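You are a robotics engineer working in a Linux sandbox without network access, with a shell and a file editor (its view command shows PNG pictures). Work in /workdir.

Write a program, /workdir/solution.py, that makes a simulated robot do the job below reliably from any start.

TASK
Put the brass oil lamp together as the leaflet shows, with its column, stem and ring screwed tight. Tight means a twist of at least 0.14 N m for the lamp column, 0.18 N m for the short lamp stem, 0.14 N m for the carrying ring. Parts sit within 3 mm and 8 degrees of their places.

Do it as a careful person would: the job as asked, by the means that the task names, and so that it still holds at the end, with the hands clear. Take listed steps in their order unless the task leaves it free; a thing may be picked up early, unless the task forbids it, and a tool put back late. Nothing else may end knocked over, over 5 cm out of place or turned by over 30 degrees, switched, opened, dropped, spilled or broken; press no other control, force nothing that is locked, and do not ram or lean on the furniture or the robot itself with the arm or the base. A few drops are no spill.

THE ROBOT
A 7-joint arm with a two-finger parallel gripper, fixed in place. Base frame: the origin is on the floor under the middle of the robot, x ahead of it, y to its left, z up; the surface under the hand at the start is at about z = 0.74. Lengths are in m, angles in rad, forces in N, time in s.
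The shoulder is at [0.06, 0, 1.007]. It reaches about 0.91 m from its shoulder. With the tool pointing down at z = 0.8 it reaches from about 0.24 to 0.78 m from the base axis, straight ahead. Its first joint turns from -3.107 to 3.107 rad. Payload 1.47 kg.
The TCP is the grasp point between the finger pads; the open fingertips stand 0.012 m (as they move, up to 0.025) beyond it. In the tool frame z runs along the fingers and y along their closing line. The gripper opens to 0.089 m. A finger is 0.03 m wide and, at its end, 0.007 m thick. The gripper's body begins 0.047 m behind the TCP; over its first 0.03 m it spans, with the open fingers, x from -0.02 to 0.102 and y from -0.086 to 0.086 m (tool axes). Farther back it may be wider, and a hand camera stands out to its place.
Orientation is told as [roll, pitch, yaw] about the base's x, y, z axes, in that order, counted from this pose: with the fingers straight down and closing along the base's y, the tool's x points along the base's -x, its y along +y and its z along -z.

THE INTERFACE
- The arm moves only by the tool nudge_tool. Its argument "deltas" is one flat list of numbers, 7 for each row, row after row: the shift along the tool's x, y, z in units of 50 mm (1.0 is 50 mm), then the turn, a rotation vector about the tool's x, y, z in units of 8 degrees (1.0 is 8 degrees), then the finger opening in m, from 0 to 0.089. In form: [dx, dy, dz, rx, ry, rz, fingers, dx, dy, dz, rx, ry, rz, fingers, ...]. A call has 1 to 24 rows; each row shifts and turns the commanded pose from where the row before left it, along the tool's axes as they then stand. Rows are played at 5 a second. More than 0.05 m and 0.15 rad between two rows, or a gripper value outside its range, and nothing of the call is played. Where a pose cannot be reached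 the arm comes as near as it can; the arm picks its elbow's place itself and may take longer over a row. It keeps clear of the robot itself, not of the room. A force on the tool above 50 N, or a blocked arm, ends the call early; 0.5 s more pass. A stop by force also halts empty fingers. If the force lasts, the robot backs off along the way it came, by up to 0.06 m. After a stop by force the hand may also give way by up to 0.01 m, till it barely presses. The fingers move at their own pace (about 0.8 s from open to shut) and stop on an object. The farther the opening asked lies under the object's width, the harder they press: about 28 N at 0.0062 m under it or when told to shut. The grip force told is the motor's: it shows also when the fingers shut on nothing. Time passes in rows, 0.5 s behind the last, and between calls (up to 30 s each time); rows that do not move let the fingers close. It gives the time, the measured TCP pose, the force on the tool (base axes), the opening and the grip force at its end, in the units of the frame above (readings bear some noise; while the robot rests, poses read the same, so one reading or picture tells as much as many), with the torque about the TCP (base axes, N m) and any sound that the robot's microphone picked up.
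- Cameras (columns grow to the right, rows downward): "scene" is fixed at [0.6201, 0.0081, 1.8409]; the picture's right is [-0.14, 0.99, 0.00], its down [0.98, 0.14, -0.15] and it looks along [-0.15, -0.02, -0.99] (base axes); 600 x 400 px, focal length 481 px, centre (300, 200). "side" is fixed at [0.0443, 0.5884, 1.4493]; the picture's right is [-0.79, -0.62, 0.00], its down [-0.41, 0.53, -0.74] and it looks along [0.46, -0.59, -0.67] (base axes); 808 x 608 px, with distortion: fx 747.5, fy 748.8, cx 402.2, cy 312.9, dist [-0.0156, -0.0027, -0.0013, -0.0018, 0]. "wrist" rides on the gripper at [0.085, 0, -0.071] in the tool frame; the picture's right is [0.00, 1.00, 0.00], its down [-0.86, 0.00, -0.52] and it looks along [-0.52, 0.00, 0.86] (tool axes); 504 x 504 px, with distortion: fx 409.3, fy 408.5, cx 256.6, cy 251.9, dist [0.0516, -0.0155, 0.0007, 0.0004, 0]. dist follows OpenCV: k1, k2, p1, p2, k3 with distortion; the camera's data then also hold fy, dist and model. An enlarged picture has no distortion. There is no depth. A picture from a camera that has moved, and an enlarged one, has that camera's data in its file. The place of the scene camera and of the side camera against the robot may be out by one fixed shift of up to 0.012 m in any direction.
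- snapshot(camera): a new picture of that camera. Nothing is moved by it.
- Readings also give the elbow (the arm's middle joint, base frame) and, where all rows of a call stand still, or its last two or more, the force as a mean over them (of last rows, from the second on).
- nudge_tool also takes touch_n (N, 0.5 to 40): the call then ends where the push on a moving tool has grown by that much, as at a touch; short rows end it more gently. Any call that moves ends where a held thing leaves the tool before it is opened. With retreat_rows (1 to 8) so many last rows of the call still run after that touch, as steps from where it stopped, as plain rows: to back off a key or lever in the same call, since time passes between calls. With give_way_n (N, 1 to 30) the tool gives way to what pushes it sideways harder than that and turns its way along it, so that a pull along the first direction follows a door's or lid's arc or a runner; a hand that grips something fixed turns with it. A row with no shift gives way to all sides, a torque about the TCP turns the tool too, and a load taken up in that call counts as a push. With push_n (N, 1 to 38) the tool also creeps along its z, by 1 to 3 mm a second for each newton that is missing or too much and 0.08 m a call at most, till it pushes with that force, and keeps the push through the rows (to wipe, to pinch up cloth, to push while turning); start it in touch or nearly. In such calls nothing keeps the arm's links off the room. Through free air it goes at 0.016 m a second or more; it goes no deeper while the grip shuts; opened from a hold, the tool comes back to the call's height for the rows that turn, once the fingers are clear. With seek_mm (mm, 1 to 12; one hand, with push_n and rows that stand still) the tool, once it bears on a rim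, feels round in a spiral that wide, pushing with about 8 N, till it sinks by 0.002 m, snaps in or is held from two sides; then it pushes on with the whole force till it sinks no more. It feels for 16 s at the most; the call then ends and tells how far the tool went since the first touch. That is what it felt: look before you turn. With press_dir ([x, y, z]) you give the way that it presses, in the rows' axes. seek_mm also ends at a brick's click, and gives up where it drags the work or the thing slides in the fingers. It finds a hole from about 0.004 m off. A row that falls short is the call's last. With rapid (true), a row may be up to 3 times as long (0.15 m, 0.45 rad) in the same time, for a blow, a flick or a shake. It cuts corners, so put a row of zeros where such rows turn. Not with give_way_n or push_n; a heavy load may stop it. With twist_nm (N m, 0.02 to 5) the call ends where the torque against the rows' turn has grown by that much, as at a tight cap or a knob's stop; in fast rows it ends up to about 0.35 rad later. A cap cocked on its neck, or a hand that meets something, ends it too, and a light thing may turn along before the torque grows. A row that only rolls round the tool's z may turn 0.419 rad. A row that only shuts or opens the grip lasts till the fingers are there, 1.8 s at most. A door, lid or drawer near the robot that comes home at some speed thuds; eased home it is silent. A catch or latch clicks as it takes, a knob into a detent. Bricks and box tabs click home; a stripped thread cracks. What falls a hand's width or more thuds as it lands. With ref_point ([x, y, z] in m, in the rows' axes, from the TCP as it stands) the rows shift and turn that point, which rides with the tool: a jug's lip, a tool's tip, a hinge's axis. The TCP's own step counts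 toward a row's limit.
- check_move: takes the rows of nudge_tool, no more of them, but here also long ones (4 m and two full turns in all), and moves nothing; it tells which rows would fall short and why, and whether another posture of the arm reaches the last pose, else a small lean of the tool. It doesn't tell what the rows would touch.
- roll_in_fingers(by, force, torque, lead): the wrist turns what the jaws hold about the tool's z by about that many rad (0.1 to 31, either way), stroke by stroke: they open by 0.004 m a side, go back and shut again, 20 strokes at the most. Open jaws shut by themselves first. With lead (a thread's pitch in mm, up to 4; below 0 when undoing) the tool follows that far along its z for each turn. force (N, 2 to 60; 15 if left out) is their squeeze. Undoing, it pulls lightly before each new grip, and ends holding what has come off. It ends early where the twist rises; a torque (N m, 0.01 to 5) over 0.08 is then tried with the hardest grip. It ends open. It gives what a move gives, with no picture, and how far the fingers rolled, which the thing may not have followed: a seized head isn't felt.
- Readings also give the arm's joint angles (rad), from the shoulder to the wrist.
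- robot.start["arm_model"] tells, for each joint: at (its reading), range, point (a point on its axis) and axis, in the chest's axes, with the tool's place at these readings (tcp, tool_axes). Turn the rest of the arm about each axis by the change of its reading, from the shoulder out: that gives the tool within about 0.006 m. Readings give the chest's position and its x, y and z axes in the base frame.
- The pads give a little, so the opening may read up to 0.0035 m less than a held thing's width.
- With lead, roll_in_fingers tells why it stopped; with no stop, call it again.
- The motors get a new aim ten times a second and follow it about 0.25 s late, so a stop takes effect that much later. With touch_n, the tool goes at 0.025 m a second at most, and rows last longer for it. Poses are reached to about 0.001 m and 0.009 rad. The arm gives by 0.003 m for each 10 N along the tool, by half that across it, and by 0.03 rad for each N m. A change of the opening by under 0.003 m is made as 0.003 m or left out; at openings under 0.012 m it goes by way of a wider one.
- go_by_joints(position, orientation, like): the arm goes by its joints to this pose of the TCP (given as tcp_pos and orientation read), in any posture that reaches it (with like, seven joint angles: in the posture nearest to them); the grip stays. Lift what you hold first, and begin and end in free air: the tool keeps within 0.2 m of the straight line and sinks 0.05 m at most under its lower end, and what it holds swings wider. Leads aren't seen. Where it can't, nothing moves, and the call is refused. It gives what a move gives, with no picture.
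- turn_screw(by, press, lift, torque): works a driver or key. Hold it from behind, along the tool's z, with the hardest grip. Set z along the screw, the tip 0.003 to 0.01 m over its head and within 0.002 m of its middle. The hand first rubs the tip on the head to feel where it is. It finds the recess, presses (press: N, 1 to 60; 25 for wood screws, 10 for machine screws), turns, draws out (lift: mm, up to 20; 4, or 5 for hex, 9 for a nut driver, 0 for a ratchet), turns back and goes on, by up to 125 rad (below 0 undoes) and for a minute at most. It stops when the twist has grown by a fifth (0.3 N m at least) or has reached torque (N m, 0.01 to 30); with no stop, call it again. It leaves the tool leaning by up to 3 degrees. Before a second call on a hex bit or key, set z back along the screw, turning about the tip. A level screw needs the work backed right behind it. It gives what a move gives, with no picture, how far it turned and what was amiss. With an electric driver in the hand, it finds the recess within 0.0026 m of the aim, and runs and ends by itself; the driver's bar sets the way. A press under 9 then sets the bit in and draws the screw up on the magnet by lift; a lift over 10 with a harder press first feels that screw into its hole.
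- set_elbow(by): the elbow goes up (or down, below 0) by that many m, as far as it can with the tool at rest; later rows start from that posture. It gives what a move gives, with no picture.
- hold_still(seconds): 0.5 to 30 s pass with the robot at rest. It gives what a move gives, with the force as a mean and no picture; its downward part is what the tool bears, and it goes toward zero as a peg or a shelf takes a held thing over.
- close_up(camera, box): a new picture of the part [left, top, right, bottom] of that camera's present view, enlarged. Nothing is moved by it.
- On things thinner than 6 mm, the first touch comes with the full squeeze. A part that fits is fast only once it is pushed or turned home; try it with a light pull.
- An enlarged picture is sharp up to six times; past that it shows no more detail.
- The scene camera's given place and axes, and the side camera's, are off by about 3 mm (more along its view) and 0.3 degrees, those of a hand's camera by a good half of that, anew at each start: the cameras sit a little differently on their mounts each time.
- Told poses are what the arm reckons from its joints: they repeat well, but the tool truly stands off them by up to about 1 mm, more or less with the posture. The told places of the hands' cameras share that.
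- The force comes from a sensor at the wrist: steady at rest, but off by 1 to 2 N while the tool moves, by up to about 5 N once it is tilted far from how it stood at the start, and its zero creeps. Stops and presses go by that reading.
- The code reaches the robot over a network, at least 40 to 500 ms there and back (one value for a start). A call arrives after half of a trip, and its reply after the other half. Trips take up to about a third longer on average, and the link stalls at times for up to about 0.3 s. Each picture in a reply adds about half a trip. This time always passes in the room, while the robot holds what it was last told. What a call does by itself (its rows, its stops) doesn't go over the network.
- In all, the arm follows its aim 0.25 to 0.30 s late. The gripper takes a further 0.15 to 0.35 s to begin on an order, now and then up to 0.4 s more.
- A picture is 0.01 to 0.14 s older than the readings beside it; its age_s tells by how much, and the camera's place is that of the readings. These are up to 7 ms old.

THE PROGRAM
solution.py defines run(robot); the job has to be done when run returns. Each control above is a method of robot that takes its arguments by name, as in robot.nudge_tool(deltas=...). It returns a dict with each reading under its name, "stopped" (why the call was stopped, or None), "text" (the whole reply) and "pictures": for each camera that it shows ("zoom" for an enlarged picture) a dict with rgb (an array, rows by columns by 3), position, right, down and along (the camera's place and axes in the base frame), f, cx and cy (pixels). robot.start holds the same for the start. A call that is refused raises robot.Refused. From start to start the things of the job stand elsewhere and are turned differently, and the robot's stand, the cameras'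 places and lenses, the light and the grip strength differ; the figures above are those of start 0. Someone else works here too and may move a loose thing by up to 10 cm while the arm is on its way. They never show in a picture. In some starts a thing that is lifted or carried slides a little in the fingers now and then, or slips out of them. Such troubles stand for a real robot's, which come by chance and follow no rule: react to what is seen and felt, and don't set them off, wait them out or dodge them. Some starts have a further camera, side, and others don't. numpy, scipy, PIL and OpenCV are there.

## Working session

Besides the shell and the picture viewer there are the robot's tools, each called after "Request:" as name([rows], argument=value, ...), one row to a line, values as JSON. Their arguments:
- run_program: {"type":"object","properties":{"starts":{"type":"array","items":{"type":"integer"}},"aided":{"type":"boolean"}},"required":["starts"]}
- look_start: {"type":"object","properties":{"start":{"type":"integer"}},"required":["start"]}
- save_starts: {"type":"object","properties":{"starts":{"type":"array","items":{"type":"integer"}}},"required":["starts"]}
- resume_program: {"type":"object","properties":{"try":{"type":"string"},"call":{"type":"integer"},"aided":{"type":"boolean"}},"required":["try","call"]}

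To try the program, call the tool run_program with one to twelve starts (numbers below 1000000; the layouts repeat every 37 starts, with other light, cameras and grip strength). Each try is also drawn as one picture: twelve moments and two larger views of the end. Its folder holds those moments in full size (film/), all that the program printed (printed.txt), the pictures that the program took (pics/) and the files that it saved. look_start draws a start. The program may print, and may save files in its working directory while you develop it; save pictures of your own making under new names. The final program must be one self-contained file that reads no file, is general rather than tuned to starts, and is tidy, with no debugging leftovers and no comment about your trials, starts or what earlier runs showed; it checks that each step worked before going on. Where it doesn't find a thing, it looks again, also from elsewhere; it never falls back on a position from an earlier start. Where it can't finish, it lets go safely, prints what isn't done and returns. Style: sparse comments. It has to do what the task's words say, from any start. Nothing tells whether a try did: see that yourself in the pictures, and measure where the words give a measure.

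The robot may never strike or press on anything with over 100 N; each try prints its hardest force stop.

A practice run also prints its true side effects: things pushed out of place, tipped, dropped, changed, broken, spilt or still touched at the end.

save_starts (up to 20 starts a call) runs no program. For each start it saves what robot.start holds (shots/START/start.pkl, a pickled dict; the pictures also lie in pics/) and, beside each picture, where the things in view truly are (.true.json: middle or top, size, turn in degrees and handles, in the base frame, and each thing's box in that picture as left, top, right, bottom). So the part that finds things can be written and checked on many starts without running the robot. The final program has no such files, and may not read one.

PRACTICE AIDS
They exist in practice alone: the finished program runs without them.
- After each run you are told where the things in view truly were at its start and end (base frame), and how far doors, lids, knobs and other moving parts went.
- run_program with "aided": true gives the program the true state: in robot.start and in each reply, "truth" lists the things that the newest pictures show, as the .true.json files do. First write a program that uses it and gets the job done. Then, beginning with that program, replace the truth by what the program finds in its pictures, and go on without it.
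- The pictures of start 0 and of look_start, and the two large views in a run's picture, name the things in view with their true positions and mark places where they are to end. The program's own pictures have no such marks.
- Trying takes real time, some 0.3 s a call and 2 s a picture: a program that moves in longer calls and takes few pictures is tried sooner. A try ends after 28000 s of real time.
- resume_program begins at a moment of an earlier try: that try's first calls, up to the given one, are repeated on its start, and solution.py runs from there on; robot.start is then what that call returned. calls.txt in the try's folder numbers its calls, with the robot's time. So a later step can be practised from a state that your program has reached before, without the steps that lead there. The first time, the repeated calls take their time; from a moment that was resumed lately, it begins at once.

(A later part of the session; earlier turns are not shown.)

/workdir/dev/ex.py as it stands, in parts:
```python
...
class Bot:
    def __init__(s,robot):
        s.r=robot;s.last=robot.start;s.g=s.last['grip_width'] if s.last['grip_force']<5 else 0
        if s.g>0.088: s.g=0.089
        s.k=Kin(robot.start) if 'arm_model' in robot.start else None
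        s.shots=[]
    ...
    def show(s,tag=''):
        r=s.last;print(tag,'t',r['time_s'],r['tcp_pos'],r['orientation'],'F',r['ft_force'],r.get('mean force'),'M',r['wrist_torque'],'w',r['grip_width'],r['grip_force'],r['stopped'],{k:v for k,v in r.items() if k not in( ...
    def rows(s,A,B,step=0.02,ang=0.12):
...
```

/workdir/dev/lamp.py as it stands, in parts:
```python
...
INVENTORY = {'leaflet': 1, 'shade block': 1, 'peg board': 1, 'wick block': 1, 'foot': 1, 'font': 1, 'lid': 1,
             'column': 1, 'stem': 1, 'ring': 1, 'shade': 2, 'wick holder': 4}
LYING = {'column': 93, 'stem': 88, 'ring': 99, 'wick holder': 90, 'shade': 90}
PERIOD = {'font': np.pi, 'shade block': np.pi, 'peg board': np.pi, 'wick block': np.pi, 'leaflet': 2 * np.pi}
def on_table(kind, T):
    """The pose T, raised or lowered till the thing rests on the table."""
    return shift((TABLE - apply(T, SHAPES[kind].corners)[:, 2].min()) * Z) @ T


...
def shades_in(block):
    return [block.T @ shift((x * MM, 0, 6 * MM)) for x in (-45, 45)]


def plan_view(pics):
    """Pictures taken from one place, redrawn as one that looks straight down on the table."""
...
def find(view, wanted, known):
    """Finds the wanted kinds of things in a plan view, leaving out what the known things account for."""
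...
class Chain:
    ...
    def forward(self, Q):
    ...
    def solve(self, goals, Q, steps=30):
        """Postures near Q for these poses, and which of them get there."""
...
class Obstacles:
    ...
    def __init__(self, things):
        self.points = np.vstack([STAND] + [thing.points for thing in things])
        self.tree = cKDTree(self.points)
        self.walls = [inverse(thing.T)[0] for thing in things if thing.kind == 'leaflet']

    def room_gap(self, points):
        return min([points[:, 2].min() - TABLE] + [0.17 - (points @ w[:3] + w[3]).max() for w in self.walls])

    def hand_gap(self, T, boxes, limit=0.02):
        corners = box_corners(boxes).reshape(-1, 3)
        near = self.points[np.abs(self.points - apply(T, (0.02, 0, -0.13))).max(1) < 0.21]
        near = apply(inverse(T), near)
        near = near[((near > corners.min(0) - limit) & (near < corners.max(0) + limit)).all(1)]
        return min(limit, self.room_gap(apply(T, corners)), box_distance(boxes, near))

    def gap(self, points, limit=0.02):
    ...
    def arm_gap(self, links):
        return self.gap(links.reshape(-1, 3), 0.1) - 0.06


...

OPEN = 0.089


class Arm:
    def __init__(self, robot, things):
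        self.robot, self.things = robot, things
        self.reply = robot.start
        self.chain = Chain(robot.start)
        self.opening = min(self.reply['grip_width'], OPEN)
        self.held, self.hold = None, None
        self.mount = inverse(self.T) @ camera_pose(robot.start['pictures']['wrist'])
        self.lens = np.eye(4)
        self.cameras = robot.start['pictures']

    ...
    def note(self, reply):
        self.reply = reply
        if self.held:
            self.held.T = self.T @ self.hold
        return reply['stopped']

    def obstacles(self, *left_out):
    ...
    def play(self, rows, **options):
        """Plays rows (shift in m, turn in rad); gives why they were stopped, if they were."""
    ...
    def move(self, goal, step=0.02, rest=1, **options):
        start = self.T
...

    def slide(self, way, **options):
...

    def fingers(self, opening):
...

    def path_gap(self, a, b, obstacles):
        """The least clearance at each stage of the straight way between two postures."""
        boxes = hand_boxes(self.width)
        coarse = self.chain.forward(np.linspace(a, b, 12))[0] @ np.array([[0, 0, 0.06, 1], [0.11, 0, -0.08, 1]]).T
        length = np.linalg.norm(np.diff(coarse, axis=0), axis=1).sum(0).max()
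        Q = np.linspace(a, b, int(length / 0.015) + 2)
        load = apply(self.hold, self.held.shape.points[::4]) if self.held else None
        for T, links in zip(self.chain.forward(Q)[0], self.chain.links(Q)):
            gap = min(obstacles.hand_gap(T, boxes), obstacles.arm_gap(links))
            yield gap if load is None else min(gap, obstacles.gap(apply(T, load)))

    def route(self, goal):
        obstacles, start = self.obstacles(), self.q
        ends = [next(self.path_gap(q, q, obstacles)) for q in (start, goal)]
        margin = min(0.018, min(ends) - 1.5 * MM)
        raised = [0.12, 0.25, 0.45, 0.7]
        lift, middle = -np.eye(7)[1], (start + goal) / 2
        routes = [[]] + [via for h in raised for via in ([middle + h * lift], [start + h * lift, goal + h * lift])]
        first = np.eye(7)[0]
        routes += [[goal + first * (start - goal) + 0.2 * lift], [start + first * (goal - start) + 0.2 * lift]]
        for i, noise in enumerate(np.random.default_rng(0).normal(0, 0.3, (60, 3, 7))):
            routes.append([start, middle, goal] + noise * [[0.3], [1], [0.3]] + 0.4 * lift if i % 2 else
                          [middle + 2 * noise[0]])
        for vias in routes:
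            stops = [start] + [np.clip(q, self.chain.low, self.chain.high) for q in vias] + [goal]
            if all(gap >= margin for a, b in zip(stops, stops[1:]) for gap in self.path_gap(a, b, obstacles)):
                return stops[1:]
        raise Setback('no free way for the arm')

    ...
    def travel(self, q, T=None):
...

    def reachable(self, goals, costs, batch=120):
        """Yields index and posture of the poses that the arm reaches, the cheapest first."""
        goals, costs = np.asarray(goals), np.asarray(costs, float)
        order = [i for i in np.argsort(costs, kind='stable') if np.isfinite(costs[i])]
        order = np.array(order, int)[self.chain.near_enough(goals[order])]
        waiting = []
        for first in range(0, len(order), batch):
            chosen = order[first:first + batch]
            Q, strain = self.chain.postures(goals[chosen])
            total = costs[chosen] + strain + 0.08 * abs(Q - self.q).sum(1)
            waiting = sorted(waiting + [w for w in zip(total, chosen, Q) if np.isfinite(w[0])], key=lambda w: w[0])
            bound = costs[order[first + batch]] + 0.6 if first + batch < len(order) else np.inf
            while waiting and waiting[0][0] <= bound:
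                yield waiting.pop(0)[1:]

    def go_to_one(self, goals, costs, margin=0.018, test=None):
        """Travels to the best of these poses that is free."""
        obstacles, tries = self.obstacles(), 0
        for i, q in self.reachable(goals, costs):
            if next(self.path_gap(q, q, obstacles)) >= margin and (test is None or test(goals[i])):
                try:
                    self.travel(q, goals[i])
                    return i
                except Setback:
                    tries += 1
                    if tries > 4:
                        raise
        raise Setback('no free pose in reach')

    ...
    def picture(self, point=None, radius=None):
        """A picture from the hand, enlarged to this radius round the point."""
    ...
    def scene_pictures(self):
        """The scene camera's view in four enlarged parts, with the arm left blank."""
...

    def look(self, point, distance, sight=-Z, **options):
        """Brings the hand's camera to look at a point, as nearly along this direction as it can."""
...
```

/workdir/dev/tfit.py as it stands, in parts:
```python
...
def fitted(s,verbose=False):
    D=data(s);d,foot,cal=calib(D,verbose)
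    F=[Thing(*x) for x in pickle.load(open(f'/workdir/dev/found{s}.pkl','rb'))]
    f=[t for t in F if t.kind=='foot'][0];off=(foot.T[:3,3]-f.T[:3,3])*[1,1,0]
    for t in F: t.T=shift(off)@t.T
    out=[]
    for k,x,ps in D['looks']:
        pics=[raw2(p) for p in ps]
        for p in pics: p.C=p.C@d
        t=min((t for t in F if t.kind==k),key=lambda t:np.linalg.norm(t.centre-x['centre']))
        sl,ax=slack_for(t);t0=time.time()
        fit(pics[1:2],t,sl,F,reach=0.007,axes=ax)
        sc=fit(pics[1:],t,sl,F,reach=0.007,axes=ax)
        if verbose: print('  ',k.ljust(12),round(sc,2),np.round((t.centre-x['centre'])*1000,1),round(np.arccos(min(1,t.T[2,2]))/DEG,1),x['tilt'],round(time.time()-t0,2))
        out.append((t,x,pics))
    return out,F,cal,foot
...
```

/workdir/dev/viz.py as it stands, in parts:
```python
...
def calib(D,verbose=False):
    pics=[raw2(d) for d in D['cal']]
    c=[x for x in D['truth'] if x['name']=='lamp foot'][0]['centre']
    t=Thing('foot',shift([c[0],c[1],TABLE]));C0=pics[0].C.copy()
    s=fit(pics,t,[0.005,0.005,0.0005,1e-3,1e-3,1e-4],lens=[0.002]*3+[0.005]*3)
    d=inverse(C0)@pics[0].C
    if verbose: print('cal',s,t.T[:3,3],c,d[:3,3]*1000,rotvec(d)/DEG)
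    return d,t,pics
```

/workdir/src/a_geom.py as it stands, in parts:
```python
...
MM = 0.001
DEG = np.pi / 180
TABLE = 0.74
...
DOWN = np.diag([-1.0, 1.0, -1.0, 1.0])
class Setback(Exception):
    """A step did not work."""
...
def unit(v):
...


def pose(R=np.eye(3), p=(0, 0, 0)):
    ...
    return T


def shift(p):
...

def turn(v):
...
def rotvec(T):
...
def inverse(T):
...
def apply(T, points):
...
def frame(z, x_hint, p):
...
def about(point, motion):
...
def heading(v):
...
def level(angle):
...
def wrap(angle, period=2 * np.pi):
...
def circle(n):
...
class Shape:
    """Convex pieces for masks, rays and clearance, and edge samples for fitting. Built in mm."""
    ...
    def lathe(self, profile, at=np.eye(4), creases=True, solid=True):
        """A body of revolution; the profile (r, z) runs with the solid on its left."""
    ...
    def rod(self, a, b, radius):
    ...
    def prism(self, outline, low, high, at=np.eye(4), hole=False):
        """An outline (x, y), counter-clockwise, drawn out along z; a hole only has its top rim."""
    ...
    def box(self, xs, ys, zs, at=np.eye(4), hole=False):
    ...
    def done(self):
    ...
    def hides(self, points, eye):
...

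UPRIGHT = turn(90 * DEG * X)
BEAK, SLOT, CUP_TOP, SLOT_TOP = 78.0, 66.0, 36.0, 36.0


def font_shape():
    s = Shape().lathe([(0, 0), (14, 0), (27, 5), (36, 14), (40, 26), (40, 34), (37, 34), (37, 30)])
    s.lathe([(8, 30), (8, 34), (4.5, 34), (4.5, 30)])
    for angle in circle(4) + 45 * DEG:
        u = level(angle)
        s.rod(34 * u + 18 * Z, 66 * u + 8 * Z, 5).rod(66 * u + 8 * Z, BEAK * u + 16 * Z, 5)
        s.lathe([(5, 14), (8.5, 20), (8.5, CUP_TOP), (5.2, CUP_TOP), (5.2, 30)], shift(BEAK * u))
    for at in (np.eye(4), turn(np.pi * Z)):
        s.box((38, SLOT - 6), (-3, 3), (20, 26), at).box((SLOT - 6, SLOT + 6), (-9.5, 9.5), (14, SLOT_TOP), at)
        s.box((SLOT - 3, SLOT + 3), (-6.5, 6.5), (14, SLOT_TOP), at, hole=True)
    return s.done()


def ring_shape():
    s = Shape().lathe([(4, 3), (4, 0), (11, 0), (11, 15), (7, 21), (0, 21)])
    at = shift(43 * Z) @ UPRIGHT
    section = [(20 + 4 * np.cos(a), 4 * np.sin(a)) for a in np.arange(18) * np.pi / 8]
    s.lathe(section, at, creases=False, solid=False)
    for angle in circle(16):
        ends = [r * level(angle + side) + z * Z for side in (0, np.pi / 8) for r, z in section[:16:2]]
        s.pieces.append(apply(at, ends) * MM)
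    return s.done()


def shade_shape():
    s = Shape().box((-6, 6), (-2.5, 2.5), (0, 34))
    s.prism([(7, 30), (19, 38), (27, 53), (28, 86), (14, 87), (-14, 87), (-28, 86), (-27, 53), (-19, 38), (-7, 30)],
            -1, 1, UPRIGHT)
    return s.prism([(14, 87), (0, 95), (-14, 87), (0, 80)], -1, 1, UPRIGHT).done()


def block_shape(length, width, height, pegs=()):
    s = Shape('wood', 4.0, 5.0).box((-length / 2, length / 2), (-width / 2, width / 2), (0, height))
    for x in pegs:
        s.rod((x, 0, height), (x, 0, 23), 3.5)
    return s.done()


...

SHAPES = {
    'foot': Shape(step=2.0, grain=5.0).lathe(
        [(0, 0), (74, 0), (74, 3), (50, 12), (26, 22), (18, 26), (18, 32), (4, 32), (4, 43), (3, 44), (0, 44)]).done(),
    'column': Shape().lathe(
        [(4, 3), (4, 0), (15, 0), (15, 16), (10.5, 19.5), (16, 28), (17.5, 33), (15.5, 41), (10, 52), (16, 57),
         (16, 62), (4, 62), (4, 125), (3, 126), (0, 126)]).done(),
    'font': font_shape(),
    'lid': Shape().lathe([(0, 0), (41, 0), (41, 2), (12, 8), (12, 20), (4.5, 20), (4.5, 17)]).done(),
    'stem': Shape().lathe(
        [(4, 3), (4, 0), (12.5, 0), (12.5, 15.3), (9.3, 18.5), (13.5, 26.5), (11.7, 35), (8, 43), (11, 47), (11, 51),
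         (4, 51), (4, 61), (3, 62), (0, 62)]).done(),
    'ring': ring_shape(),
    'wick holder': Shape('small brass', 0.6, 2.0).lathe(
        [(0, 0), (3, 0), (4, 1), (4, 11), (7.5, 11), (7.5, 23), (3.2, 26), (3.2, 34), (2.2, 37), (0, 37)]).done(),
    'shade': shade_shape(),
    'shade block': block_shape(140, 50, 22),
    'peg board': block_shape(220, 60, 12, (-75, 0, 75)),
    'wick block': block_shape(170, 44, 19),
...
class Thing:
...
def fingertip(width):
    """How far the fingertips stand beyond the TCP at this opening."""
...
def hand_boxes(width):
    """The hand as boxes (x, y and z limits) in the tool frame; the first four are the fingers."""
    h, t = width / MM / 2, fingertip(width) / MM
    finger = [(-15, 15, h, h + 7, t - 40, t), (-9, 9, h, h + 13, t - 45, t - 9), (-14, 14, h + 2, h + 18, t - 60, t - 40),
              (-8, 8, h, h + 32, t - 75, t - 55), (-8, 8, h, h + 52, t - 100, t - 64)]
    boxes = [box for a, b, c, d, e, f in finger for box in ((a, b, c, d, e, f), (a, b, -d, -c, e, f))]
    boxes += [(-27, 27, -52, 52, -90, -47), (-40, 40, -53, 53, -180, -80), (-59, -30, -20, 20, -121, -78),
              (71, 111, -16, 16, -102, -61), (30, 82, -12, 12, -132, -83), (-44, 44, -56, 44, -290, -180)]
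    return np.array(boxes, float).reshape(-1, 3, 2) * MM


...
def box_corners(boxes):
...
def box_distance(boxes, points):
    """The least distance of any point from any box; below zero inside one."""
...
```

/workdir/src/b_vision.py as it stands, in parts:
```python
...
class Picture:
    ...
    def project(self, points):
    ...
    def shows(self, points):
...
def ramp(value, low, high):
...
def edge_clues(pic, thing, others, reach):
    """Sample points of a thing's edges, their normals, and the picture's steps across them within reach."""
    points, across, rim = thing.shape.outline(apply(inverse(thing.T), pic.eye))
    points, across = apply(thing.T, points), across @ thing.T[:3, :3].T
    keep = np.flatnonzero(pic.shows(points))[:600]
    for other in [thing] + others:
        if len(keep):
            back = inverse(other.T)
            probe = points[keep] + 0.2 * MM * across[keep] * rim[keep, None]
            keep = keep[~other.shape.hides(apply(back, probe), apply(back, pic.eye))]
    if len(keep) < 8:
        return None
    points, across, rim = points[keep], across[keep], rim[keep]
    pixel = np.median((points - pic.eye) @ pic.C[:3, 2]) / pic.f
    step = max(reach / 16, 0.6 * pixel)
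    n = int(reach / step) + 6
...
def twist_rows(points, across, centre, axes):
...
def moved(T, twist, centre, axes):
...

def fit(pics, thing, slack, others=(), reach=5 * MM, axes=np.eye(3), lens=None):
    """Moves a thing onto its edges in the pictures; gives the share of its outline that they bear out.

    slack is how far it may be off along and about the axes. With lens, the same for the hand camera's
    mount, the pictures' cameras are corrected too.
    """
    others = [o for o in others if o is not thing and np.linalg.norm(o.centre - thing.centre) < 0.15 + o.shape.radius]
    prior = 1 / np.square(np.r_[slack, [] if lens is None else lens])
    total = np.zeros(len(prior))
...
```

```bash
cd /workdir; python3 - <<'E'
import re
s=open('src/a_geom.py').read()
a=s.index("UPRIGHT = ");b=s.index("def block_shape")
s=s[:a]+'''UPRIGHT = turn(90 * DEG * X)
CUPS = [shift(78 * MM * level(angle)) for angle in circle(4) + 45 * DEG]
SLOTS = [turn(angle * Z) @ shift(66 * MM * X) @ turn(90 * DEG * Z) for angle in circle(2)]


def font_shape():
    s = Shape().lathe([(0, 0), (14, 0), (27, 5), (37, 14.5), (40, 21), (40, 34.3), (36.9, 34.3), (36.9, 30)])
    s.lathe([(8, 12), (8, 34.3), (4.4, 34.3), (4.4, 30)])
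    for cup in CUPS:
        u = unit(cup[:3, 3])
        s.rod(34 * u + 12.5 * Z, 58 * u + 9.5 * Z, 6).rod(58 * u + 9.5 * Z, 78 * u + 14 * Z, 6)
        s.lathe([(5.8, 15.3), (8.5, 21.5), (8.5, 36.3), (5.4, 36.3), (5.4, 30)], shift(78 * u))
    for at in (np.eye(4), turn(np.pi * Z)):
        s.box((38, 60), (-4, 4), (19, 22), at).box((60.1, 71.9), (-9.4, 9.4), (15, 36.2), at)
        s.box((63, 69), (-6.5, 6.5), (15, 36.2), at, hole=True)
    s.done()
    reach = np.linalg.norm(s.points[:, :2], axis=1)
    s.points = s.points[(reach < 8.1 * MM) | (reach > 36 * MM) | (s.points[:, 2] < 15 * MM)]
    return s


def ring_shape():
    s = Shape().lathe([(4.3, 3), (4.3, 0), (10.9, 0), (10.9, 15), (6.8, 20), (0, 20)])
    at = shift(42 * Z) @ UPRIGHT
    section = [(19.8 + 3.8 * np.cos(a), 3.8 * np.sin(a)) for a in np.arange(18) * np.pi / 8]
    s.lathe(section, at, creases=False, solid=False)
    for angle in circle(24):
        ends = [r * level(angle + side) + z * Z for side in (0, np.pi / 12) for r, z in section[:16:2]]
        s.pieces.append(apply(at, ends) * MM)
    return s.done()


def shade_shape():
    half = [(6.4, 30.5), (19, 39), (27, 54), (28, 86), (14, 87)]
    s = Shape(grain=2.0).box((-5.6, 5.6), (-2.7, 2.7), (0, 36))
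    s.prism(half + [(0, 95)] + [(-x, z) for x, z in half[::-1]], -0.9, 0.9, UPRIGHT)
    boss = [r * level(a) + z * Z for a in circle(12) for r, z in ((12, 0.9), (12, -0.9), (4, 2.5), (4, -2.5))]
    s.pieces.append(apply(shift(63 * Z) @ UPRIGHT, boss) * MM)
    return s.done()


'''+s[b:]
a=s.index("SHAPES = {");b=s.index("    'shade': shade_shape()")
s=s[:a]+'''SHAPES = {
    'foot': Shape(step=2.0, grain=5.0).lathe(
        [(0, 0), (74, 0), (74, 5.1), (50, 14), (26, 22), (18, 25.4), (18, 32.1), (3.9, 32.1), (3.9, 43), (2.9, 44),
         (0, 44)]).done(),
    'column': Shape().lathe(
        [(4.3, 3), (4.3, 0), (14.8, 0), (14.8, 15), (10.6, 18), (16.3, 26), (17.3, 32), (13.8, 42), (9.8, 50),
         (15.9, 55), (15.9, 60), (3.8, 60), (3.8, 124.6), (2.8, 125.6), (0, 125.6)]).done(),
    'font': font_shape(),
    'lid': Shape().lathe(
        [(0, 0), (36, 0), (41, 1.5), (41, 2.4), (12, 8.3), (12, 19.3), (11, 20.3), (4.4, 20.3), (4.4, 17)]).done(),
    'stem': Shape().lathe(
        [(4.3, 3), (4.3, 0), (12.35, 0), (12.35, 15), (8.8, 18), (13.35, 26), (11.8, 33), (7.8, 42), (10.9, 46),
         (10.9, 50.1), (3.7, 50.1), (3.7, 61), (2.7, 62), (0, 62)]).done(),
    'ring': ring_shape(),
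    'wick holder': Shape('small brass', 0.6, 2.0).lathe(
        [(0, 0), (2.9, 0), (3.9, 1), (3.9, 12), (7.5, 12), (7.5, 24), (3.2, 26.3), (3.2, 35), (2.3, 37), (0, 37)]).done(),
'''+s[b:]
s=s.replace("(-27, 27, -52, 52, -90, -47)","(-27, 27, -52, 52, -90, -46)")
open('src/a_geom.py','w').write(s)

s=open('src/b_vision.py').read()
a=s.index("def fit(");
s=s[:a]+'''def fit(pics, things, slack, others=(), reach=5 * MM, axes=np.eye(3), lens=None):
    """Moves things, as one body, onto their edges in the pictures; gives how well these bear them out.

    slack is how far they may be off along and about the axes. With lens, the same for the hand camera's
    mount, the pictures' cameras are corrected too.
    """
    prior = 1 / np.square(np.r_[slack, [] if lens is None else lens])
    total = np.zeros(len(prior))
    for span in [max(reach / 1.7 ** i, 0.9 * MM) for i in range(int(np.log(reach / MM) / np.log(1.7)) + 3)]:
        centre, views = things[0].centre, []
        for pic, thing in itertools.product(pics, things):
            clues = edge_clues(pic, thing, [*things, *others], span)
            if clues:
                rows = twist_rows(*clues[:2], centre, axes)
                if lens is not None:
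                    rows = np.c_[rows, -twist_rows(*clues[:2], pic.eye, pic.C[:3, :3])]
                views.append((rows, *clues[3:]))
        change = np.zeros(len(prior))
        for narrow in (0.5, 0.5, 0.4, 0.4, 0.3, 0.3, 0.25, 0.25):
            H, g = np.diag(prior), -prior * total
            for rows, places, strength, pixel in views:
                sigma = max(narrow * span, 0.8 * pixel)
                pull = strength * np.exp(-0.5 * ((places - (rows @ change)[:, None]) / sigma) ** 2)
                mass = pull.sum(1) + 1e-9
                weight = mass / (mass + 0.15) * min(0.3, 60 / len(rows)) / sigma ** 2
                H = H + (rows.T * weight) @ rows
                g = g + rows.T @ (weight * (pull * places).sum(1) / mass)
            change = np.linalg.solve(H, g)
        total += change
        for thing in things:
            thing.T = moved(thing.T, change, centre, axes)
        if lens is not None:
            for pic in pics:
                pic.C = pic.C @ shift(change[6:9]) @ turn(change[9:])
    return support(pics, things, others)


def support(pics, things, others=()):
    """The share of the things' silhouette that lies on a step in the pictures; nan if too little is in view."""
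    hits = []
    for pic, thing in itertools.product(pics, things):
        clues = edge_clues(pic, thing, [*things, *others], 1.5 * MM)
        if clues:
            _, _, rim, places, strength, pixel = clues
            near = abs(places) < max(0.5 * MM * thing.shape.step ** 0.7, 1.2 * pixel)
            hits.extend(ramp((strength * near).max(1), 0.03, 0.2)[rim])
    return np.mean(hits) if len(hits) > 20 else np.nan


'''
s=s.replace('''    for other in [thing] + others:
        if len(keep):
''','''    sight = unit(thing.centre - pic.eye)
    for other in dict.fromkeys([thing, *others]):
        aside = np.linalg.norm(np.cross(other.centre - pic.eye, sight))
        if len(keep) and aside < thing.shape.radius + other.shape.radius:
''')
open('src/b_vision.py','w').write(s)

s=open('src/d_arm.py').read()
s=s.replace('''        self.walls = [inverse(thing.T)[0] for thing in things if thing.kind == 'leaflet']
''','''        self.walls = [(t.T[:3, 0], max(0.88, t.T[:3, 0] @ t.T[:3, 3] + 0.17)) for t in things if t.kind == 'leaflet']
''').replace("[0.17 - (points @ w[:3] + w[3]).max() for w in self.walls]","[far - (points @ back).max() for back, far in self.walls]")
s=s.replace('''        return min(limit, self.room_gap(apply(T, corners)), box_distance(boxes, near))
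''','''        corners = apply(T, corners)
        corners[:32, 2] += 1.5 * MM  # the fingers may come that much nearer to the table
        return min(limit, self.room_gap(corners), box_distance(boxes, near))
''')
a=s.index("    def path_gap");b=s.index("        raised = [")
s=s[:a]+'''    def gaps(self, Q, obstacles):
        """Yields the tool's place and the least clearance in each posture."""
        boxes = hand_boxes(self.width)
        load = apply(self.hold, self.held.shape.points[::3]) if self.held else None
        for T, links in zip(self.chain.forward(Q)[0], self.chain.links(Q)):
            gap = min(obstacles.hand_gap(T, boxes, ROOMY), obstacles.arm_gap(links))
            yield T[:3, 3], gap if load is None else min(gap, obstacles.gap(apply(T, load), ROOMY))

    def stages(self, a, b):
        coarse = self.chain.forward(np.linspace(a, b, 12))[0] @ np.array([[0, 0, 0.06, 1], [0.11, 0, -0.08, 1]]).T
        return np.linspace(a, b, int(np.linalg.norm(np.diff(coarse, axis=0), axis=1).sum(0).max() / 0.015) + 2)

    def route(self, goal):
        obstacles, start = self.obstacles(), self.q
        ends = list(self.gaps([start, goal], obstacles))

        def free(a, b):
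            return all(gap >= min([ROOMY] + [least - 2 * MM + 0.15 * np.linalg.norm(place - end) for end, least in ends])
                       for place, gap in self.gaps(self.stages(a, b), obstacles))

'''+s[b:]
s=s.replace("if all(gap >= margin for a, b in zip(stops, stops[1:]) for gap in self.path_gap(a, b, obstacles)):","if all(free(a, b) for a, b in zip(stops, stops[1:])):")
s=s.replace("next(self.path_gap(q, q, obstacles)) >= margin","next(self.gaps([q], obstacles))[1] >= margin")
s=s.replace("OPEN = 0.089\n","OPEN = 0.089\nROOMY = 0.03\n")
s=s.replace("def go_to_one(self, goals, costs, margin=0.018, test=None)","def go_to_one(self, goals, costs, margin=0.025, test=None)")
s=s.replace('''        """Yields index and posture of the poses''','''        """Yields cost, index and posture of the poses''').replace("yield waiting.pop(0)[1:]","yield waiting.pop(0)").replace("for i, q in self.reachable(goals, costs):","for _, i, q in self.reachable(goals, costs):")
s=s.replace('''        if self.held:
            self.held.T = self.T @ self.hold
        return reply['stopped']
''','''        if reply['stopped']: trace('stopped:', reply['stopped'], reply['ft_force'], reply['wrist_torque'])  #DBG
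        if self.held:
            self.held.T = self.T @ self.hold
            if self.width < self.held_width - 4 * MM or 'left the' in (reply['stopped'] or ''):
                kind = self.held.kind
                self.things.remove(self.held)
                self.held = None
                raise Setback(f'the {kind} slipped out of the fingers')
        return reply['stopped']
''').replace("self.held, self.hold = None, None","self.held, self.hold, self.held_width = None, None, 0.0")
open('src/d_arm.py','w').write(s)
E
cat > src/e_plan.py <<'E'
# ---------------------------------------------------------------- choosing grasps

# For each part: the middle of a grip (its y is the closing line), its width, its number of turns about z, its price.
SIDEWAYS = turn(90 * DEG * X)
GRIPS = {
    'foot': [(shift(29 * MM * Z), 36, 24, 0)],
    'column': [(shift(32 * MM * Z), 35, 36, 0)],
    'font': [(shift(28 * MM * Z), 80, 2, 0), (shift(27 * MM * Z), 16, 24, 0.3)],
    'lid': [(shift(17 * MM * Z), 24, 24, 0)],
    'stem': [(shift(26 * MM * Z), 27, 36, 0), (shift(31 * MM * Z) @ SIDEWAYS, 62, 2, 2)],
    'ring': [(shift(42 * MM * Z) @ SIDEWAYS @ turn(90 * DEG * Z), 47.5, 2, 0),
             (shift(42 * MM * Z) @ SIDEWAYS, 47.5, 12, 2), (shift(33 * MM * Z) @ SIDEWAYS, 66, 2, 2)],
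    'wick holder': [(shift(20.5 * MM * Z), 15, 24, 0)],
    'shade': [(shift(82 * MM * Z), 2, 2, 0)],
}
# Where on the pad the middle of the grip lies: across it, and behind the tip.
PAD_PLACES = sorted(((x * MM, d * MM, 8 / min(d, 15 - abs(x)) - 0.7) for x in (0, -4, 4, -8, 8, -11, 11)
                     for d in (3.5, 5, 6.5, 8, 11, 14)), key=lambda place: place[2] + 20 * abs(place[0]))
BACK_OFF = 0.05


class Grasp:
    """G is the tool's pose in the part's frame."""

    def __init__(self, G, width, opening):
        self.G, self.width, self.opening = G, width, opening
        self.shut, self.open = hand_boxes(width), hand_boxes(opening)

    def suits(self, thing):
        points = apply(inverse(self.G), thing.shape.points)
        return (box_distance(self.shut[:4], points) > -0.4 * MM and box_distance(self.shut[4:], points) > 1.5 * MM
                and all(box_distance(self.open, points + d * Z) > 2 * MM for d in (0, 0.012, 0.025)))

    def gap(self, T, obstacles, enough):
        """The clearance of the hand as it shuts at T, and on its way there or back."""
        gap = obstacles.hand_gap(T, self.shut)
        for back in (0, 0.012, 0.03, BACK_OFF):
            if gap >= enough:
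                gap = min(gap, obstacles.hand_gap(T @ shift(-back * Z), self.open))
        return gap


def tightness(gap):
    return 150 * max(0.007 - gap, 0)


def lean(T):
    return np.arccos(np.clip(-T[..., 2, 2], -1, 1))


def grasps(arm, thing):
    """Yields the ways to take a thing, the easiest first: cost, and grasps that differ only on the pads."""
    ways = []
    for middle, width, spins, price in GRIPS[thing.kind]:
        for spin, pitch in itertools.product(circle(spins), circle(36)):
            G = middle @ turn(spin * Z) @ turn(pitch * Y) @ DOWN
            T = thing.T @ G
            if lean(T) < 63 * DEG and abs(T[2, 1]) < 0.45:
                ways.append((G, width * MM, price + 0.6 * lean(T) + 4 * abs(T[2, 1])))
    if not ways:
        return
    obstacles = arm.obstacles(thing)
    goals = [thing.T @ G @ shift(-0.02 * Z) for G, _, _ in ways]
    for cost, i, q in arm.reachable(goals, [way[2] for way in ways]):
        G, width, _ = ways[i]
        if obstacles.arm_gap(arm.chain.links(q)) < 0.02:
            continue
        found = []
        for (x, depth, price), spare in itertools.product(PAD_PLACES, (0.015, 0.008)):
            if len(found) > 7 or (found and found[-1][1].pad == (x, depth)):
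                continue
            shifted = G @ shift((-x, 0, depth - fingertip(width)))
            if apply(thing.T @ shifted, box_corners(hand_boxes(width)[:2]))[..., 2].min() < TABLE + 1.0 * MM:
                continue
            grasp = Grasp(shifted, width, min(width + spare, OPEN))
            gap = grasp.gap(thing.T @ grasp.G, obstacles, 2.5 * MM)
            if gap >= 2.5 * MM and grasp.suits(thing):
                grasp.pad, grasp.q = (x, depth), q
                found.append((price + tightness(gap + 2 * MM) + 40 * (0.015 - spare), grasp))
        if found:
            yield cost, found


class Seat:
    """Where a part is let go (T); how far above that it first meets what takes it, and how far it may fall."""

    def __init__(self, T, entry, fall=0.0, price=0.0):
        self.T, self.entry, self.fall, self.price = T, entry, fall, price

    def above(self, height):
        return shift(height * Z) @ self.T


HOVER = 0.012
STANDOFF = 0.04


def best_placing(arm, thing, choices, seats, obstacles, limit=np.inf):
    """The cheapest way to bring the thing to one of the seats with one of these grasps: cost, grasp, seat."""
    goals = np.array([seat.above(seat.entry) @ choices[0][1].G for seat in seats])
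    prices = np.where(lean(goals) < 100 * DEG, [seat.price for seat in seats] + 0.5 * lean(goals), np.inf)
    best = (limit, None, None)
    for cost, i, q in arm.reachable(goals, prices):
        seat = seats[i]
        if cost + min(price for price, _ in choices) >= best[0]:
            break
        if obstacles.arm_gap(arm.chain.links(q)) < 0.02 + seat.entry / 2:
            continue
        for price, grasp in choices:
            if cost + price >= best[0]:
                continue
            low = seat.above(seat.fall) @ grasp.G
            gap = grasp.gap(low, obstacles, 1.5 * MM)
            for height in np.arange(0.012, seat.entry + STANDOFF, 0.012):
                if gap >= 1.5 * MM:
                    gap = min(gap, obstacles.hand_gap(shift(height * Z) @ low, grasp.shut))
            ends = [low, seat.above(seat.entry + STANDOFF) @ grasp.G, low @ shift(-BACK_OFF * Z)]
            if gap >= 1.5 * MM and cost + price + tightness(gap) < best[0] and arm.follows(q, ends):
                best = (cost + price + tightness(gap), grasp, seat)
    return best


def plan(arm, thing, seats, tried=()):
    """A grasp and a seat for the thing, or None. Grasps like those tried before cost more."""
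    obstacles = arm.obstacles(thing)
    best, solved = (np.inf, None, None), 0
    for cost, choices in grasps(arm, thing):
        if cost + 0.8 > best[0] or solved > 12:
            break
        first = choices[0][1]
        T = thing.T @ first.G
        cost += sum(1.5 * (np.linalg.norm(rotvec(inverse(T) @ old)) < 0.3) for old in tried)
        if not arm.follows(first.q, [T, T @ shift(-BACK_OFF * Z), shift(0.04 * Z) @ T]):
            continue
        price, grasp, seat = best_placing(arm, thing, choices, seats, obstacles, best[0] - cost)
        solved += best[1] is not None
        if grasp:
            best = (cost + price, grasp, seat)
    trace('plan', thing.kind, best[0], solved)  #DBG
    return best[1:] if best[1] else None


E
python3 - <<'E'
s=open('/workdir/src/d_arm.py').read()
s=s.replace('''    def go_to_one(''','''    def follows(self, q, goals):
        """Whether the arm gets to all these poses from about this posture."""
        Q, reached = self.chain.solve(goals, [q] * len(goals), 15)
        return reached.all() and Q[:, 3].min() > 0.5 and abs(Q - q).max() < 0.9

    def go_near(self, q, T):
        """Travels to a pose, in a posture like this one."""
        Q, reached = self.chain.solve([T], [q])
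        if not reached[0]:
            raise Setback('a pose is out of reach')
        self.travel(Q[0], T)

    def go_to_one(''')
open('/workdir/src/d_arm.py','w').write(s)
s=open('/workdir/src/e_plan.py').read()
s=s.replace("                best = (cost + price + tightness(gap), grasp, seat)\n","                best = (cost + price + tightness(gap), grasp, seat)\n                seat.q = q\n")
open('/workdir/src/e_plan.py','w').write(s)
E
cat > src/f_job.py <<'E'
# ---------------------------------------------------------------- the job

PITCH = 1.25 * MM
THREAD = 3 * PITCH
# For each screwed part: the twist asked for, and the width and the fingertips' height at which it is turned.
SCREWED = {'column': (0.14, 32, 56.5), 'stem': (0.18, 27, 19), 'ring': (0.14, 8, 33)}
# For each part on the lamp's axis: its height above the table, and how far it slides over the part below.
STACK = {'column': (32, 12), 'font': (92, 65.5), 'lid': (126, 31.5), 'stem': (146, 11.5), 'ring': (196, 12)}
STEPS = ['column', 'font', 'lid', 'stem', 'ring'] + ['wick holder'] * 4 + ['shade'] * 2
FLAT = [0.01, 0.01, 0.0006, 0.003, 0.003]


class Job:
    def __init__(self, robot):
        self.things = []
        self.arm = Arm(robot, self.things)
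        self.scene_error = np.zeros(3)
        self.stale = True

    def all(self, kind, fitted=False):
        return [t for t in self.things if t.kind == kind and t.fitted == fitted]

    def part(self, kind):
        return self.all(kind, True)[0]

    @property
    def lamp(self):
        return [t for t in self.things if t.fitted]

    def missing(self):
        kinds = [t.kind for t in self.things]
        return [kind for kind, n in INVENTORY.items() for _ in range(n - kinds.count(kind))]

    # ------------------------------------------------------------ knowing where things are

    def measure(self, pics, thing, reach=5 * MM):
        """Fits a loose thing to the pictures, within the ways that it can rest."""
        round_part = thing.kind not in PERIOD and thing.kind not in ('ring', 'shade')
        if thing.upright:
            slack, axes = FLAT + [1e-4 if round_part else 0.15], np.eye(3)
        else:
            slack = [0.01, 0.01, 0.005, 1e-4 if round_part else 0.2, 0.2, 0.2]
            axes = frame(Z, thing.T[:3, 2], Z)[:3, :3]
        score = fit(pics, [thing], slack, self.things, reach, axes)
        if not thing.upright and thing.points[:, 2].min() < TABLE:
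            thing.T = on_table(thing.kind, thing.T)
        return score

    def detect(self, view, kinds, known):
        found = find(view, [kind for kind in kinds if SHAPES[kind].colour in ('paper', 'wood')], known)
        for block in [t for t in known + found if t.kind == 'shade block']:
            for T in shades_in(block):
                shades = [t for t in known + found if t.kind == 'shade']
                taken = any(np.linalg.norm(t.T[:3, 3] - T[:3, 3]) < 0.03 for t in shades)
                if not taken and len(shades) < 2 and 'shade' in kinds and self.holds_shade(view, T):
                    found.append(Thing('shade', T))
        left = list(kinds)
        for thing in found:
            left.remove(thing.kind)
        return found + find(view, [kind for kind in left if 'brass' in SHAPES[kind].colour], known + found)

    def holds_shade(self, view, T):
        return all(np.linalg.norm(T[:3, 3] - place) > 0.03 for place in self.emptied)

    emptied = ()

    def survey(self):
        """Finds the loose things anew with the scene camera, the arm being swung aside."""
        arm, pics = self.arm, []
        if not self.things:
            pics = arm.scene_pictures()
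            arm.slide(max(0, 1.08 - arm.T[2, 3]) * Z, step=0.04)
        for side in sorted((-1.45, 1.45), key=lambda a: abs(a - arm.q[0])):
            out = level(side)
            goals = [frame(-Z, out, arm.chain.shoulder * [1, 1, 0] + r * out + 1.08 * Z) for r in (0.46, 0.52, 0.4)]
            try:
                arm.go_to_one(goals, [0, 1, 2])
            except Setback:
                continue
            pics += arm.scene_pictures()
        pics = pics or arm.scene_pictures()
        for pic in pics:
            pic.C = shift(-self.scene_error) @ pic.C
        view = plan_view(pics)
        before = [t for t in self.things if not t.fitted and view.shows(apply(t.T, t.shape.corners)).mean() > 0.7]
        self.things[:] = [t for t in self.things if t not in before]
        for new in self.detect(view, self.missing(), list(self.things)):
            same = [t for t in before if t.kind == new.kind
                    and abs(apply(t.T, t.shape.corners).mean(0) - new.points.mean(0)).max() < 0.02
                    and np.linalg.norm(t.centre - new.centre) < 0.006 and t.T[:3, 2] @ new.T[:3, 2] > 0.9]
            self.things.append(same[0] if same and same[0].kind not in PERIOD else new)
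        self.stale = False
        trace('survey; missing', self.missing(), pic=view, things=self.things)  #DBG

    def refresh(self, pic):
        """Brings the loose things that a picture from the hand shows up to date."""
        doubtful = {}
        for thing in [t for t in self.things if not t.fitted and t is not self.arm.held]:
            share = pic.shows(thing.points).mean()
            if share > 0.1:
                before = thing.T
                score = self.measure([pic], thing, 7 * MM)
                if not score > 0.6:
                    thing.T = before
                    if share > 0.7 and np.isfinite(score) and thing.kind != 'leaflet':
                        doubtful[thing] = score
        kinds = [t.kind for t in doubtful] + [kind for kind in self.missing() if kind != 'leaflet']
        if not kinds:
            return
        self.things[:] = [t for t in self.things if t not in doubtful]
        for new in self.detect(plan_view([pic]), kinds, list(self.things)):
            doubtful[new] = np.nan_to_num(self.measure([pic], new, 7 * MM)) - 0.05
        trace('doubtful', [(t.kind, round(s, 2), t.centre) for t, s in doubtful.items()], pic=pic, things=self.things + list(doubtful))  #DBG
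        for thing in sorted(doubtful, key=doubtful.get, reverse=True):
            twin = any(t.kind == thing.kind and np.linalg.norm(t.centre - thing.centre) < 0.014 for t in self.things)
            if thing.kind in self.missing() and doubtful[thing] > 0.3 and not twin:
                self.things.append(thing)
        lost = [t.kind for t in doubtful if t.kind in self.missing()]
        self.stale = self.stale or bool(lost)

    def search(self, kind):
        """Goes over the table with the hand's camera till a loose thing of this kind is found."""
        places = [r * level(a * DEG) for r, angles in ((0.4, (-60, -20, 20, 60)), (0.7, (75, 50, 25, 0, -25, -50)))
                  for a in angles]
        for tilt, place in itertools.product((0, 0.6), places):
            try:
                self.arm.look(place + TABLE * Z, 0.45, unit(tilt * np.cross(Z, unit(place)) - Z))
            except Setback:
                continue
            self.refresh(self.arm.picture())
            if self.all(kind):
                return
        raise Setback(f'no {kind} is to be found')

    def in_sight(self, thing):
        """A test for tool poses: whether the hand's camera sees most of the thing from there."""
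        points = thing.points[::len(thing.shape.points) // 30 + 1]

        def test(T):
            eye = (T @ self.arm.mount)[:3, 3]
            hidden = [t.shape.hides(apply(inverse(t.T), points), apply(inverse(t.T), eye))
                      for t in self.things if t is not thing and t.points[:, 2].max() > TABLE + 0.03]
            return not hidden or np.any(hidden, axis=0).mean() < 0.3
        return test

    def locate(self, kind):
        """Looks at the nearest loose thing of this kind from above; gives it with the picture."""
        arm = self.arm
        for _ in range(4):
            if self.stale or not self.all(kind):
                self.survey()
            if not self.all(kind):
                self.search(kind)
            thing = min(self.all(kind), key=lambda t: np.linalg.norm(t.centre - arm.chain.shoulder))
            sight = -Z if kind != 'shade' else unit(0.5 * np.sign(thing.T[:3, 1] @ thing.centre) * thing.T[:3, 1] - Z)
            arm.look(thing.centre, 0.28, sight, test=self.in_sight(thing))
            self.refresh(arm.picture())
            near = [t for t in self.all(kind) if np.linalg.norm(t.centre - thing.centre) < 0.06]
            if near and not self.stale:
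                thing = min(near, key=lambda t: np.linalg.norm(t.centre - thing.centre))
                pic = arm.picture(thing.centre, thing.shape.radius + 0.012)
                score = self.measure([pic], thing)
                trace('locate', kind, score, thing.centre, lean(thing.T @ DOWN) / DEG, pic=pic, things=[thing])  #DBG
                if score > 0.55:
                    return thing, pic
                self.things.remove(thing)
        raise Setback(f'the {kind} cannot be made out')

    def over_axis(self, point, height):
        """Brings the tool over a point, as upright as the arm's reach allows."""
        out = unit((point - self.arm.chain.shoulder) * [1, 1, 0])
        leans = np.arange(0, 41, 5) * DEG
        self.arm.go_to_one([frame(np.sin(a) * out - np.cos(a) * Z, out, point) @ shift(-height * Z) for a in leans],
                           10 * leans, margin=0.015)

    def roll_to(self, angle):
        arm = self.arm
        q = np.r_[arm.q[:6], angle]
        arm.travel(q, arm.T @ turn((angle - arm.q[6]) * Z))

    def set_up(self):
        """Finds the foot, and from views all round it, how the hand's camera truly sits."""
        arm = self.arm
        arm.fingers(OPEN)
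        self.survey()
        seen = [t.T[:3, 3] for t in self.all('foot')]
        foot, pic = self.locate_first_foot()
        pics = [pic]
        for height, rolls in ((0.16, (2.0, -2.0)), (0.07, (-2.0, 0, 2.0))):
            self.over_axis(foot.T[:3, 3] + 0.03 * Z, height)
            for roll in rolls:
                try:
                    self.roll_to(roll)
                except Setback:
                    continue
                pics.append(arm.picture(foot.centre, 0.085))
        scores = [fit([p], [Thing('foot', foot.T)], FLAT + [1e-4], reach=4 * MM) for p in pics]
        if len(pics) < 4 or not min(scores) > 0.5:
            raise Setback('the foot was not seen from all round')
        told = pics[-1].C
        score = fit(pics, [foot], [0.005, 0.005, 0.0003, 1e-3, 1e-3, 1e-4], lens=[0.002] * 3 + [0.004] * 3)
        arm.lens = inverse(arm.T) @ pics[-1].C @ inverse(told) @ arm.T @ arm.lens
        foot.T, foot.fitted = shift([*foot.T[:2, 3], TABLE]), True
        trace('lens', score, scores, arm.lens[:3, 3] * 1000, rotvec(arm.lens) / DEG, foot.T[:3, 3], self.scene_error)  #DBG

    def locate_first_foot(self):
        arm = self.arm
        if self.all('foot'):
            foot = self.all('foot')[0]
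            arm.look(foot.centre, 0.3)
            near = Thing('foot', foot.T)
            if fit([arm.picture()], [near], [0.02, 0.02, 0.0003, 1e-3, 1e-3, 1e-4], reach=0.022) > 0.7:
                error = (foot.T[:3, 3] - near.T[:3, 3]) * [1, 1, 0]
                self.scene_error += error
                for thing in self.things:
                    thing.T = shift(-error) @ thing.T
        return self.locate('foot')

    # ------------------------------------------------------------ taking and putting down

    def pick(self, thing, grasp, pic):
        arm = self.arm
        arm.fingers(grasp.opening)
        arm.go_near(grasp.q, thing.T @ grasp.G @ shift(-BACK_OFF * Z))
        before = thing.centre
        close = arm.picture(thing.centre, thing.shape.radius + 0.012)
        self.measure([pic, close], thing, 3 * MM)
        score = support([close], [thing], self.things)
        trace('pick', thing.kind, score, (thing.centre - before) * 1000, 'lean', lean(arm.T) / DEG, grasp.pad, grasp.width, arm.q, pic=close, things=[thing])  #DBG
        if score < 0.5 or np.linalg.norm(thing.centre - before) > 6 * MM:
            raise Setback(f'the {thing.kind} is not where it was')
        goal = thing.T @ grasp.G
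        lowest = apply(goal, box_corners(grasp.shut[:2]))[..., 2].min()
        goal = shift(max(0, TABLE + 1.0 * MM - lowest) * Z) @ goal
        arm.move(goal @ shift(-0.035 * Z), rest=0)
        if arm.move(goal, step=0.004, touch_n=7) and np.linalg.norm(arm.T[:3, 3] - goal[:3, 3]) > 2.5 * MM:
            self.let_go(grasp)
            raise Setback(f'the hand met something on its way to the {thing.kind}')
        arm.fingers(0)
        trace('shut', arm.width, arm.reply['grip_force'], arm.reply['ft_force'], (arm.T[:3, 3] - goal[:3, 3]) * 1000)  #DBG
        if not -4.5 * MM < arm.width - grasp.width < 2.5 * MM:
            self.let_go(grasp)
            raise Setback(f'the fingers missed the {thing.kind}')
        arm.hold = inverse(arm.T) @ thing.T
        arm.hold[1, 3] = inverse(grasp.G)[1, 3]
        arm.held, arm.held_width = thing, arm.width
        if thing.kind == 'shade':
            self.emptied += (thing.T[:3, 3],)
        arm.slide(0.04 * Z, step=0.01)
        self.check_hold(grasp)

    def check_hold(self, grasp, pic=None):
        """Measures how the thing lies in the fingers."""
        arm, thing = self.arm, self.arm.held
        pic = pic or arm.picture(thing.centre, thing.shape.radius + 0.012)
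        axes, others = arm.T[:3, :3], [t for t in self.things if t is not thing]
        firm = Thing(thing.kind, thing.T)
        best = fit([pic], [firm], [0.6 * MM, 0.3 * MM, 0.6 * MM, 0.006, 0.015, 0.006], others, 2 * MM, axes), firm
        pivot = apply(arm.T, (grasp.pad[0], 0, fingertip(grasp.width) - grasp.pad[1]))
        guesses = [(0, 0)] + ([] if best[0] > 0.8 else
                              [(a, d) for a in (-40, -25, -12, 0, 12, 25, 40) for d in (0, 0.007) if a or d])
        for angle, drop in guesses:
            slid = Thing(thing.kind, shift(-drop * Z) @ about(pivot, turn(angle * DEG * axes[:, 1])) @ thing.T)
            score = fit([pic], [slid], [4 * MM, 0.5 * MM, 4 * MM, 0.02, 0.15, 0.02], others, 5 * MM, axes)
            if score - 0.05 > np.nan_to_num(best[0]):
                best = score - 0.04, slid
        change = inverse(arm.T) @ best[1].T @ inverse(arm.hold)
        trace('hold', thing.kind, best[0], best[1] is firm, (best[1].centre - thing.centre) @ axes * 1000, rotvec(change) / DEG, arm.width, pic=pic, things=[best[1]])  #DBG
        if best[0] < 0.4:
            raise Setback(f'the {thing.kind} is not seen in the fingers')
        arm.hold = inverse(arm.T) @ best[1].T
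        thing.T, grasp.G = best[1].T, inverse(arm.hold)

    def let_go(self, grasp):
        arm = self.arm
        arm.held = None
        arm.fingers(grasp.opening)
        arm.move(arm.T @ shift(-BACK_OFF * Z), step=0.012)

    def spots(self, thing):
        """Free places on the table, within easy reach, where the thing could rest."""
        obstacles = self.arm.obstacles(thing)
        others = [t.centre[:2] for t in self.things if t is not thing]
        hull = ConvexHull(others).equations
        places = np.array([self.arm.chain.shoulder * [1, 1, 0] + r * level(a * DEG) + (TABLE + 0.01) * Z
                           for r in np.arange(0.3, 0.66, 0.03) for a in range(-75, 76, 4)])
        room = obstacles.tree.query(places)[0] - thing.shape.radius
        outside = (places[:, :2] @ hull[:, :2].T + hull[:, 2]).max(1)
        prices = 25 * np.maximum(0.06 - room, 0) + 30 * np.maximum(outside + 0.02, 0)
        prices += np.linalg.norm(places - thing.centre, axis=1) + 100 * ((room < 0.012) | (outside > 0.01))
        rest, seats, chosen = self.resting(thing), [], []
        for i in np.argsort(prices):
            if prices[i] < 100 and len(chosen) < 5 and all(np.linalg.norm(places[i] - p) > 0.06 for p in chosen):
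                chosen.append(places[i])
                for angle in circle(12):
                    T = on_table(thing.kind, shift(places[i]) @ turn(angle * Z) @ rest)
                    seats.append(Seat(T, 0.0, 2 * MM, prices[i] + 1.0 * (1 + T[:3, 2] @ unit(places[i] * [1, 1, 0]))))
        return seats

    def resting(self, thing):
        """The thing's nearest way of resting on a bare table, round the origin."""
        axis = thing.T[:3, 2]
        tilt = 0 if thing.kind not in LYING or (thing.upright and thing.kind not in ('ring', 'shade')) else LYING[thing.kind]
        wanted = np.sin(tilt * DEG) * level(heading(axis)) + np.cos(tilt * DEG) * Z
        return swung(axis, wanted) @ shift(-thing.centre) @ thing.T

    def put_down(self, grasp, seat=None):
        """Sets the held thing down on the table."""
        arm, thing = self.arm, self.arm.held
        if seat is None:
            seat = best_placing(arm, thing, [(0, grasp)], self.spots(thing), arm.obstacles())[2]
        if seat is None:
            raise Setback(f'there is no place to put the {thing.kind} down')
        arm.go_near(seat.q, seat.above(STANDOFF) @ grasp.G)
        arm.move(seat.above(6 * MM) @ grasp.G, step=0.012)
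        arm.slide(-9 * MM * Z, step=1.5 * MM, touch_n=4)
        thing.T = on_table(thing.kind, thing.T)
        self.let_go(grasp)

    # ------------------------------------------------------------ fitting parts

    def seats(self, kind):
        foot = self.part('foot').T
        if kind in STACK:
            height, entry = np.multiply(STACK[kind], MM)
            free = THREAD * (kind in SCREWED)
            seats = [Seat(foot @ shift((height + free) * Z) @ turn(a * Z), entry - free) for a in circle(24)]
            if kind == 'font':
                across = heading(foot[:3, 3] - self.arm.chain.shoulder) + np.pi / 2
                for seat in seats:
                    seat.price = abs(wrap(heading(seat.T[:3, 0]) - across, np.pi))
            if kind == 'ring':
                along = heading(self.part('font').T[:3, 0])
                seats = [Seat(pose(turn((along + a) * Z)[:3, :3], seats[0].T[:3, 3]), entry - free,
                              price=min(3, 5 * abs(wrap(a, np.pi)))) for a in circle(24)]
            return seats
        font = self.part('font').T
        if kind == 'wick holder':
            seats = [Seat(font @ cup @ shift(24 * MM * Z) @ turn(a * Z), 12 * MM, 2 * MM) for cup in CUPS for a in circle(18)]
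        else:
            seats = [Seat(font @ slot @ shift(18 * MM * Z) @ turn(a * Z), 18 * MM) for slot in SLOTS for a in circle(2)]
        return [seat for seat in seats
                if all(np.linalg.norm(t.T[:2, 3] - seat.T[:2, 3]) > 0.02 for t in self.all(kind, True))]

    def sight_target(self, kind, pics, seat):
        """Measures the lamp afresh, in the arm's present posture, and moves the seat with it."""
        on_axis = kind in STACK
        parts = [t for t in self.lamp if t.kind in ('foot', 'column', 'lid', 'stem')] if on_axis else [self.part('font')]
        before = [t.T for t in parts]
        slack = [2 * MM, 2 * MM, 0.4 * MM] + ([1e-4] * 3 if on_axis else [0.004, 0.004, 0.03])
        score = fit(pics, parts, slack, self.things, 3 * MM)
        motion = parts[0].T @ inverse(before[0])
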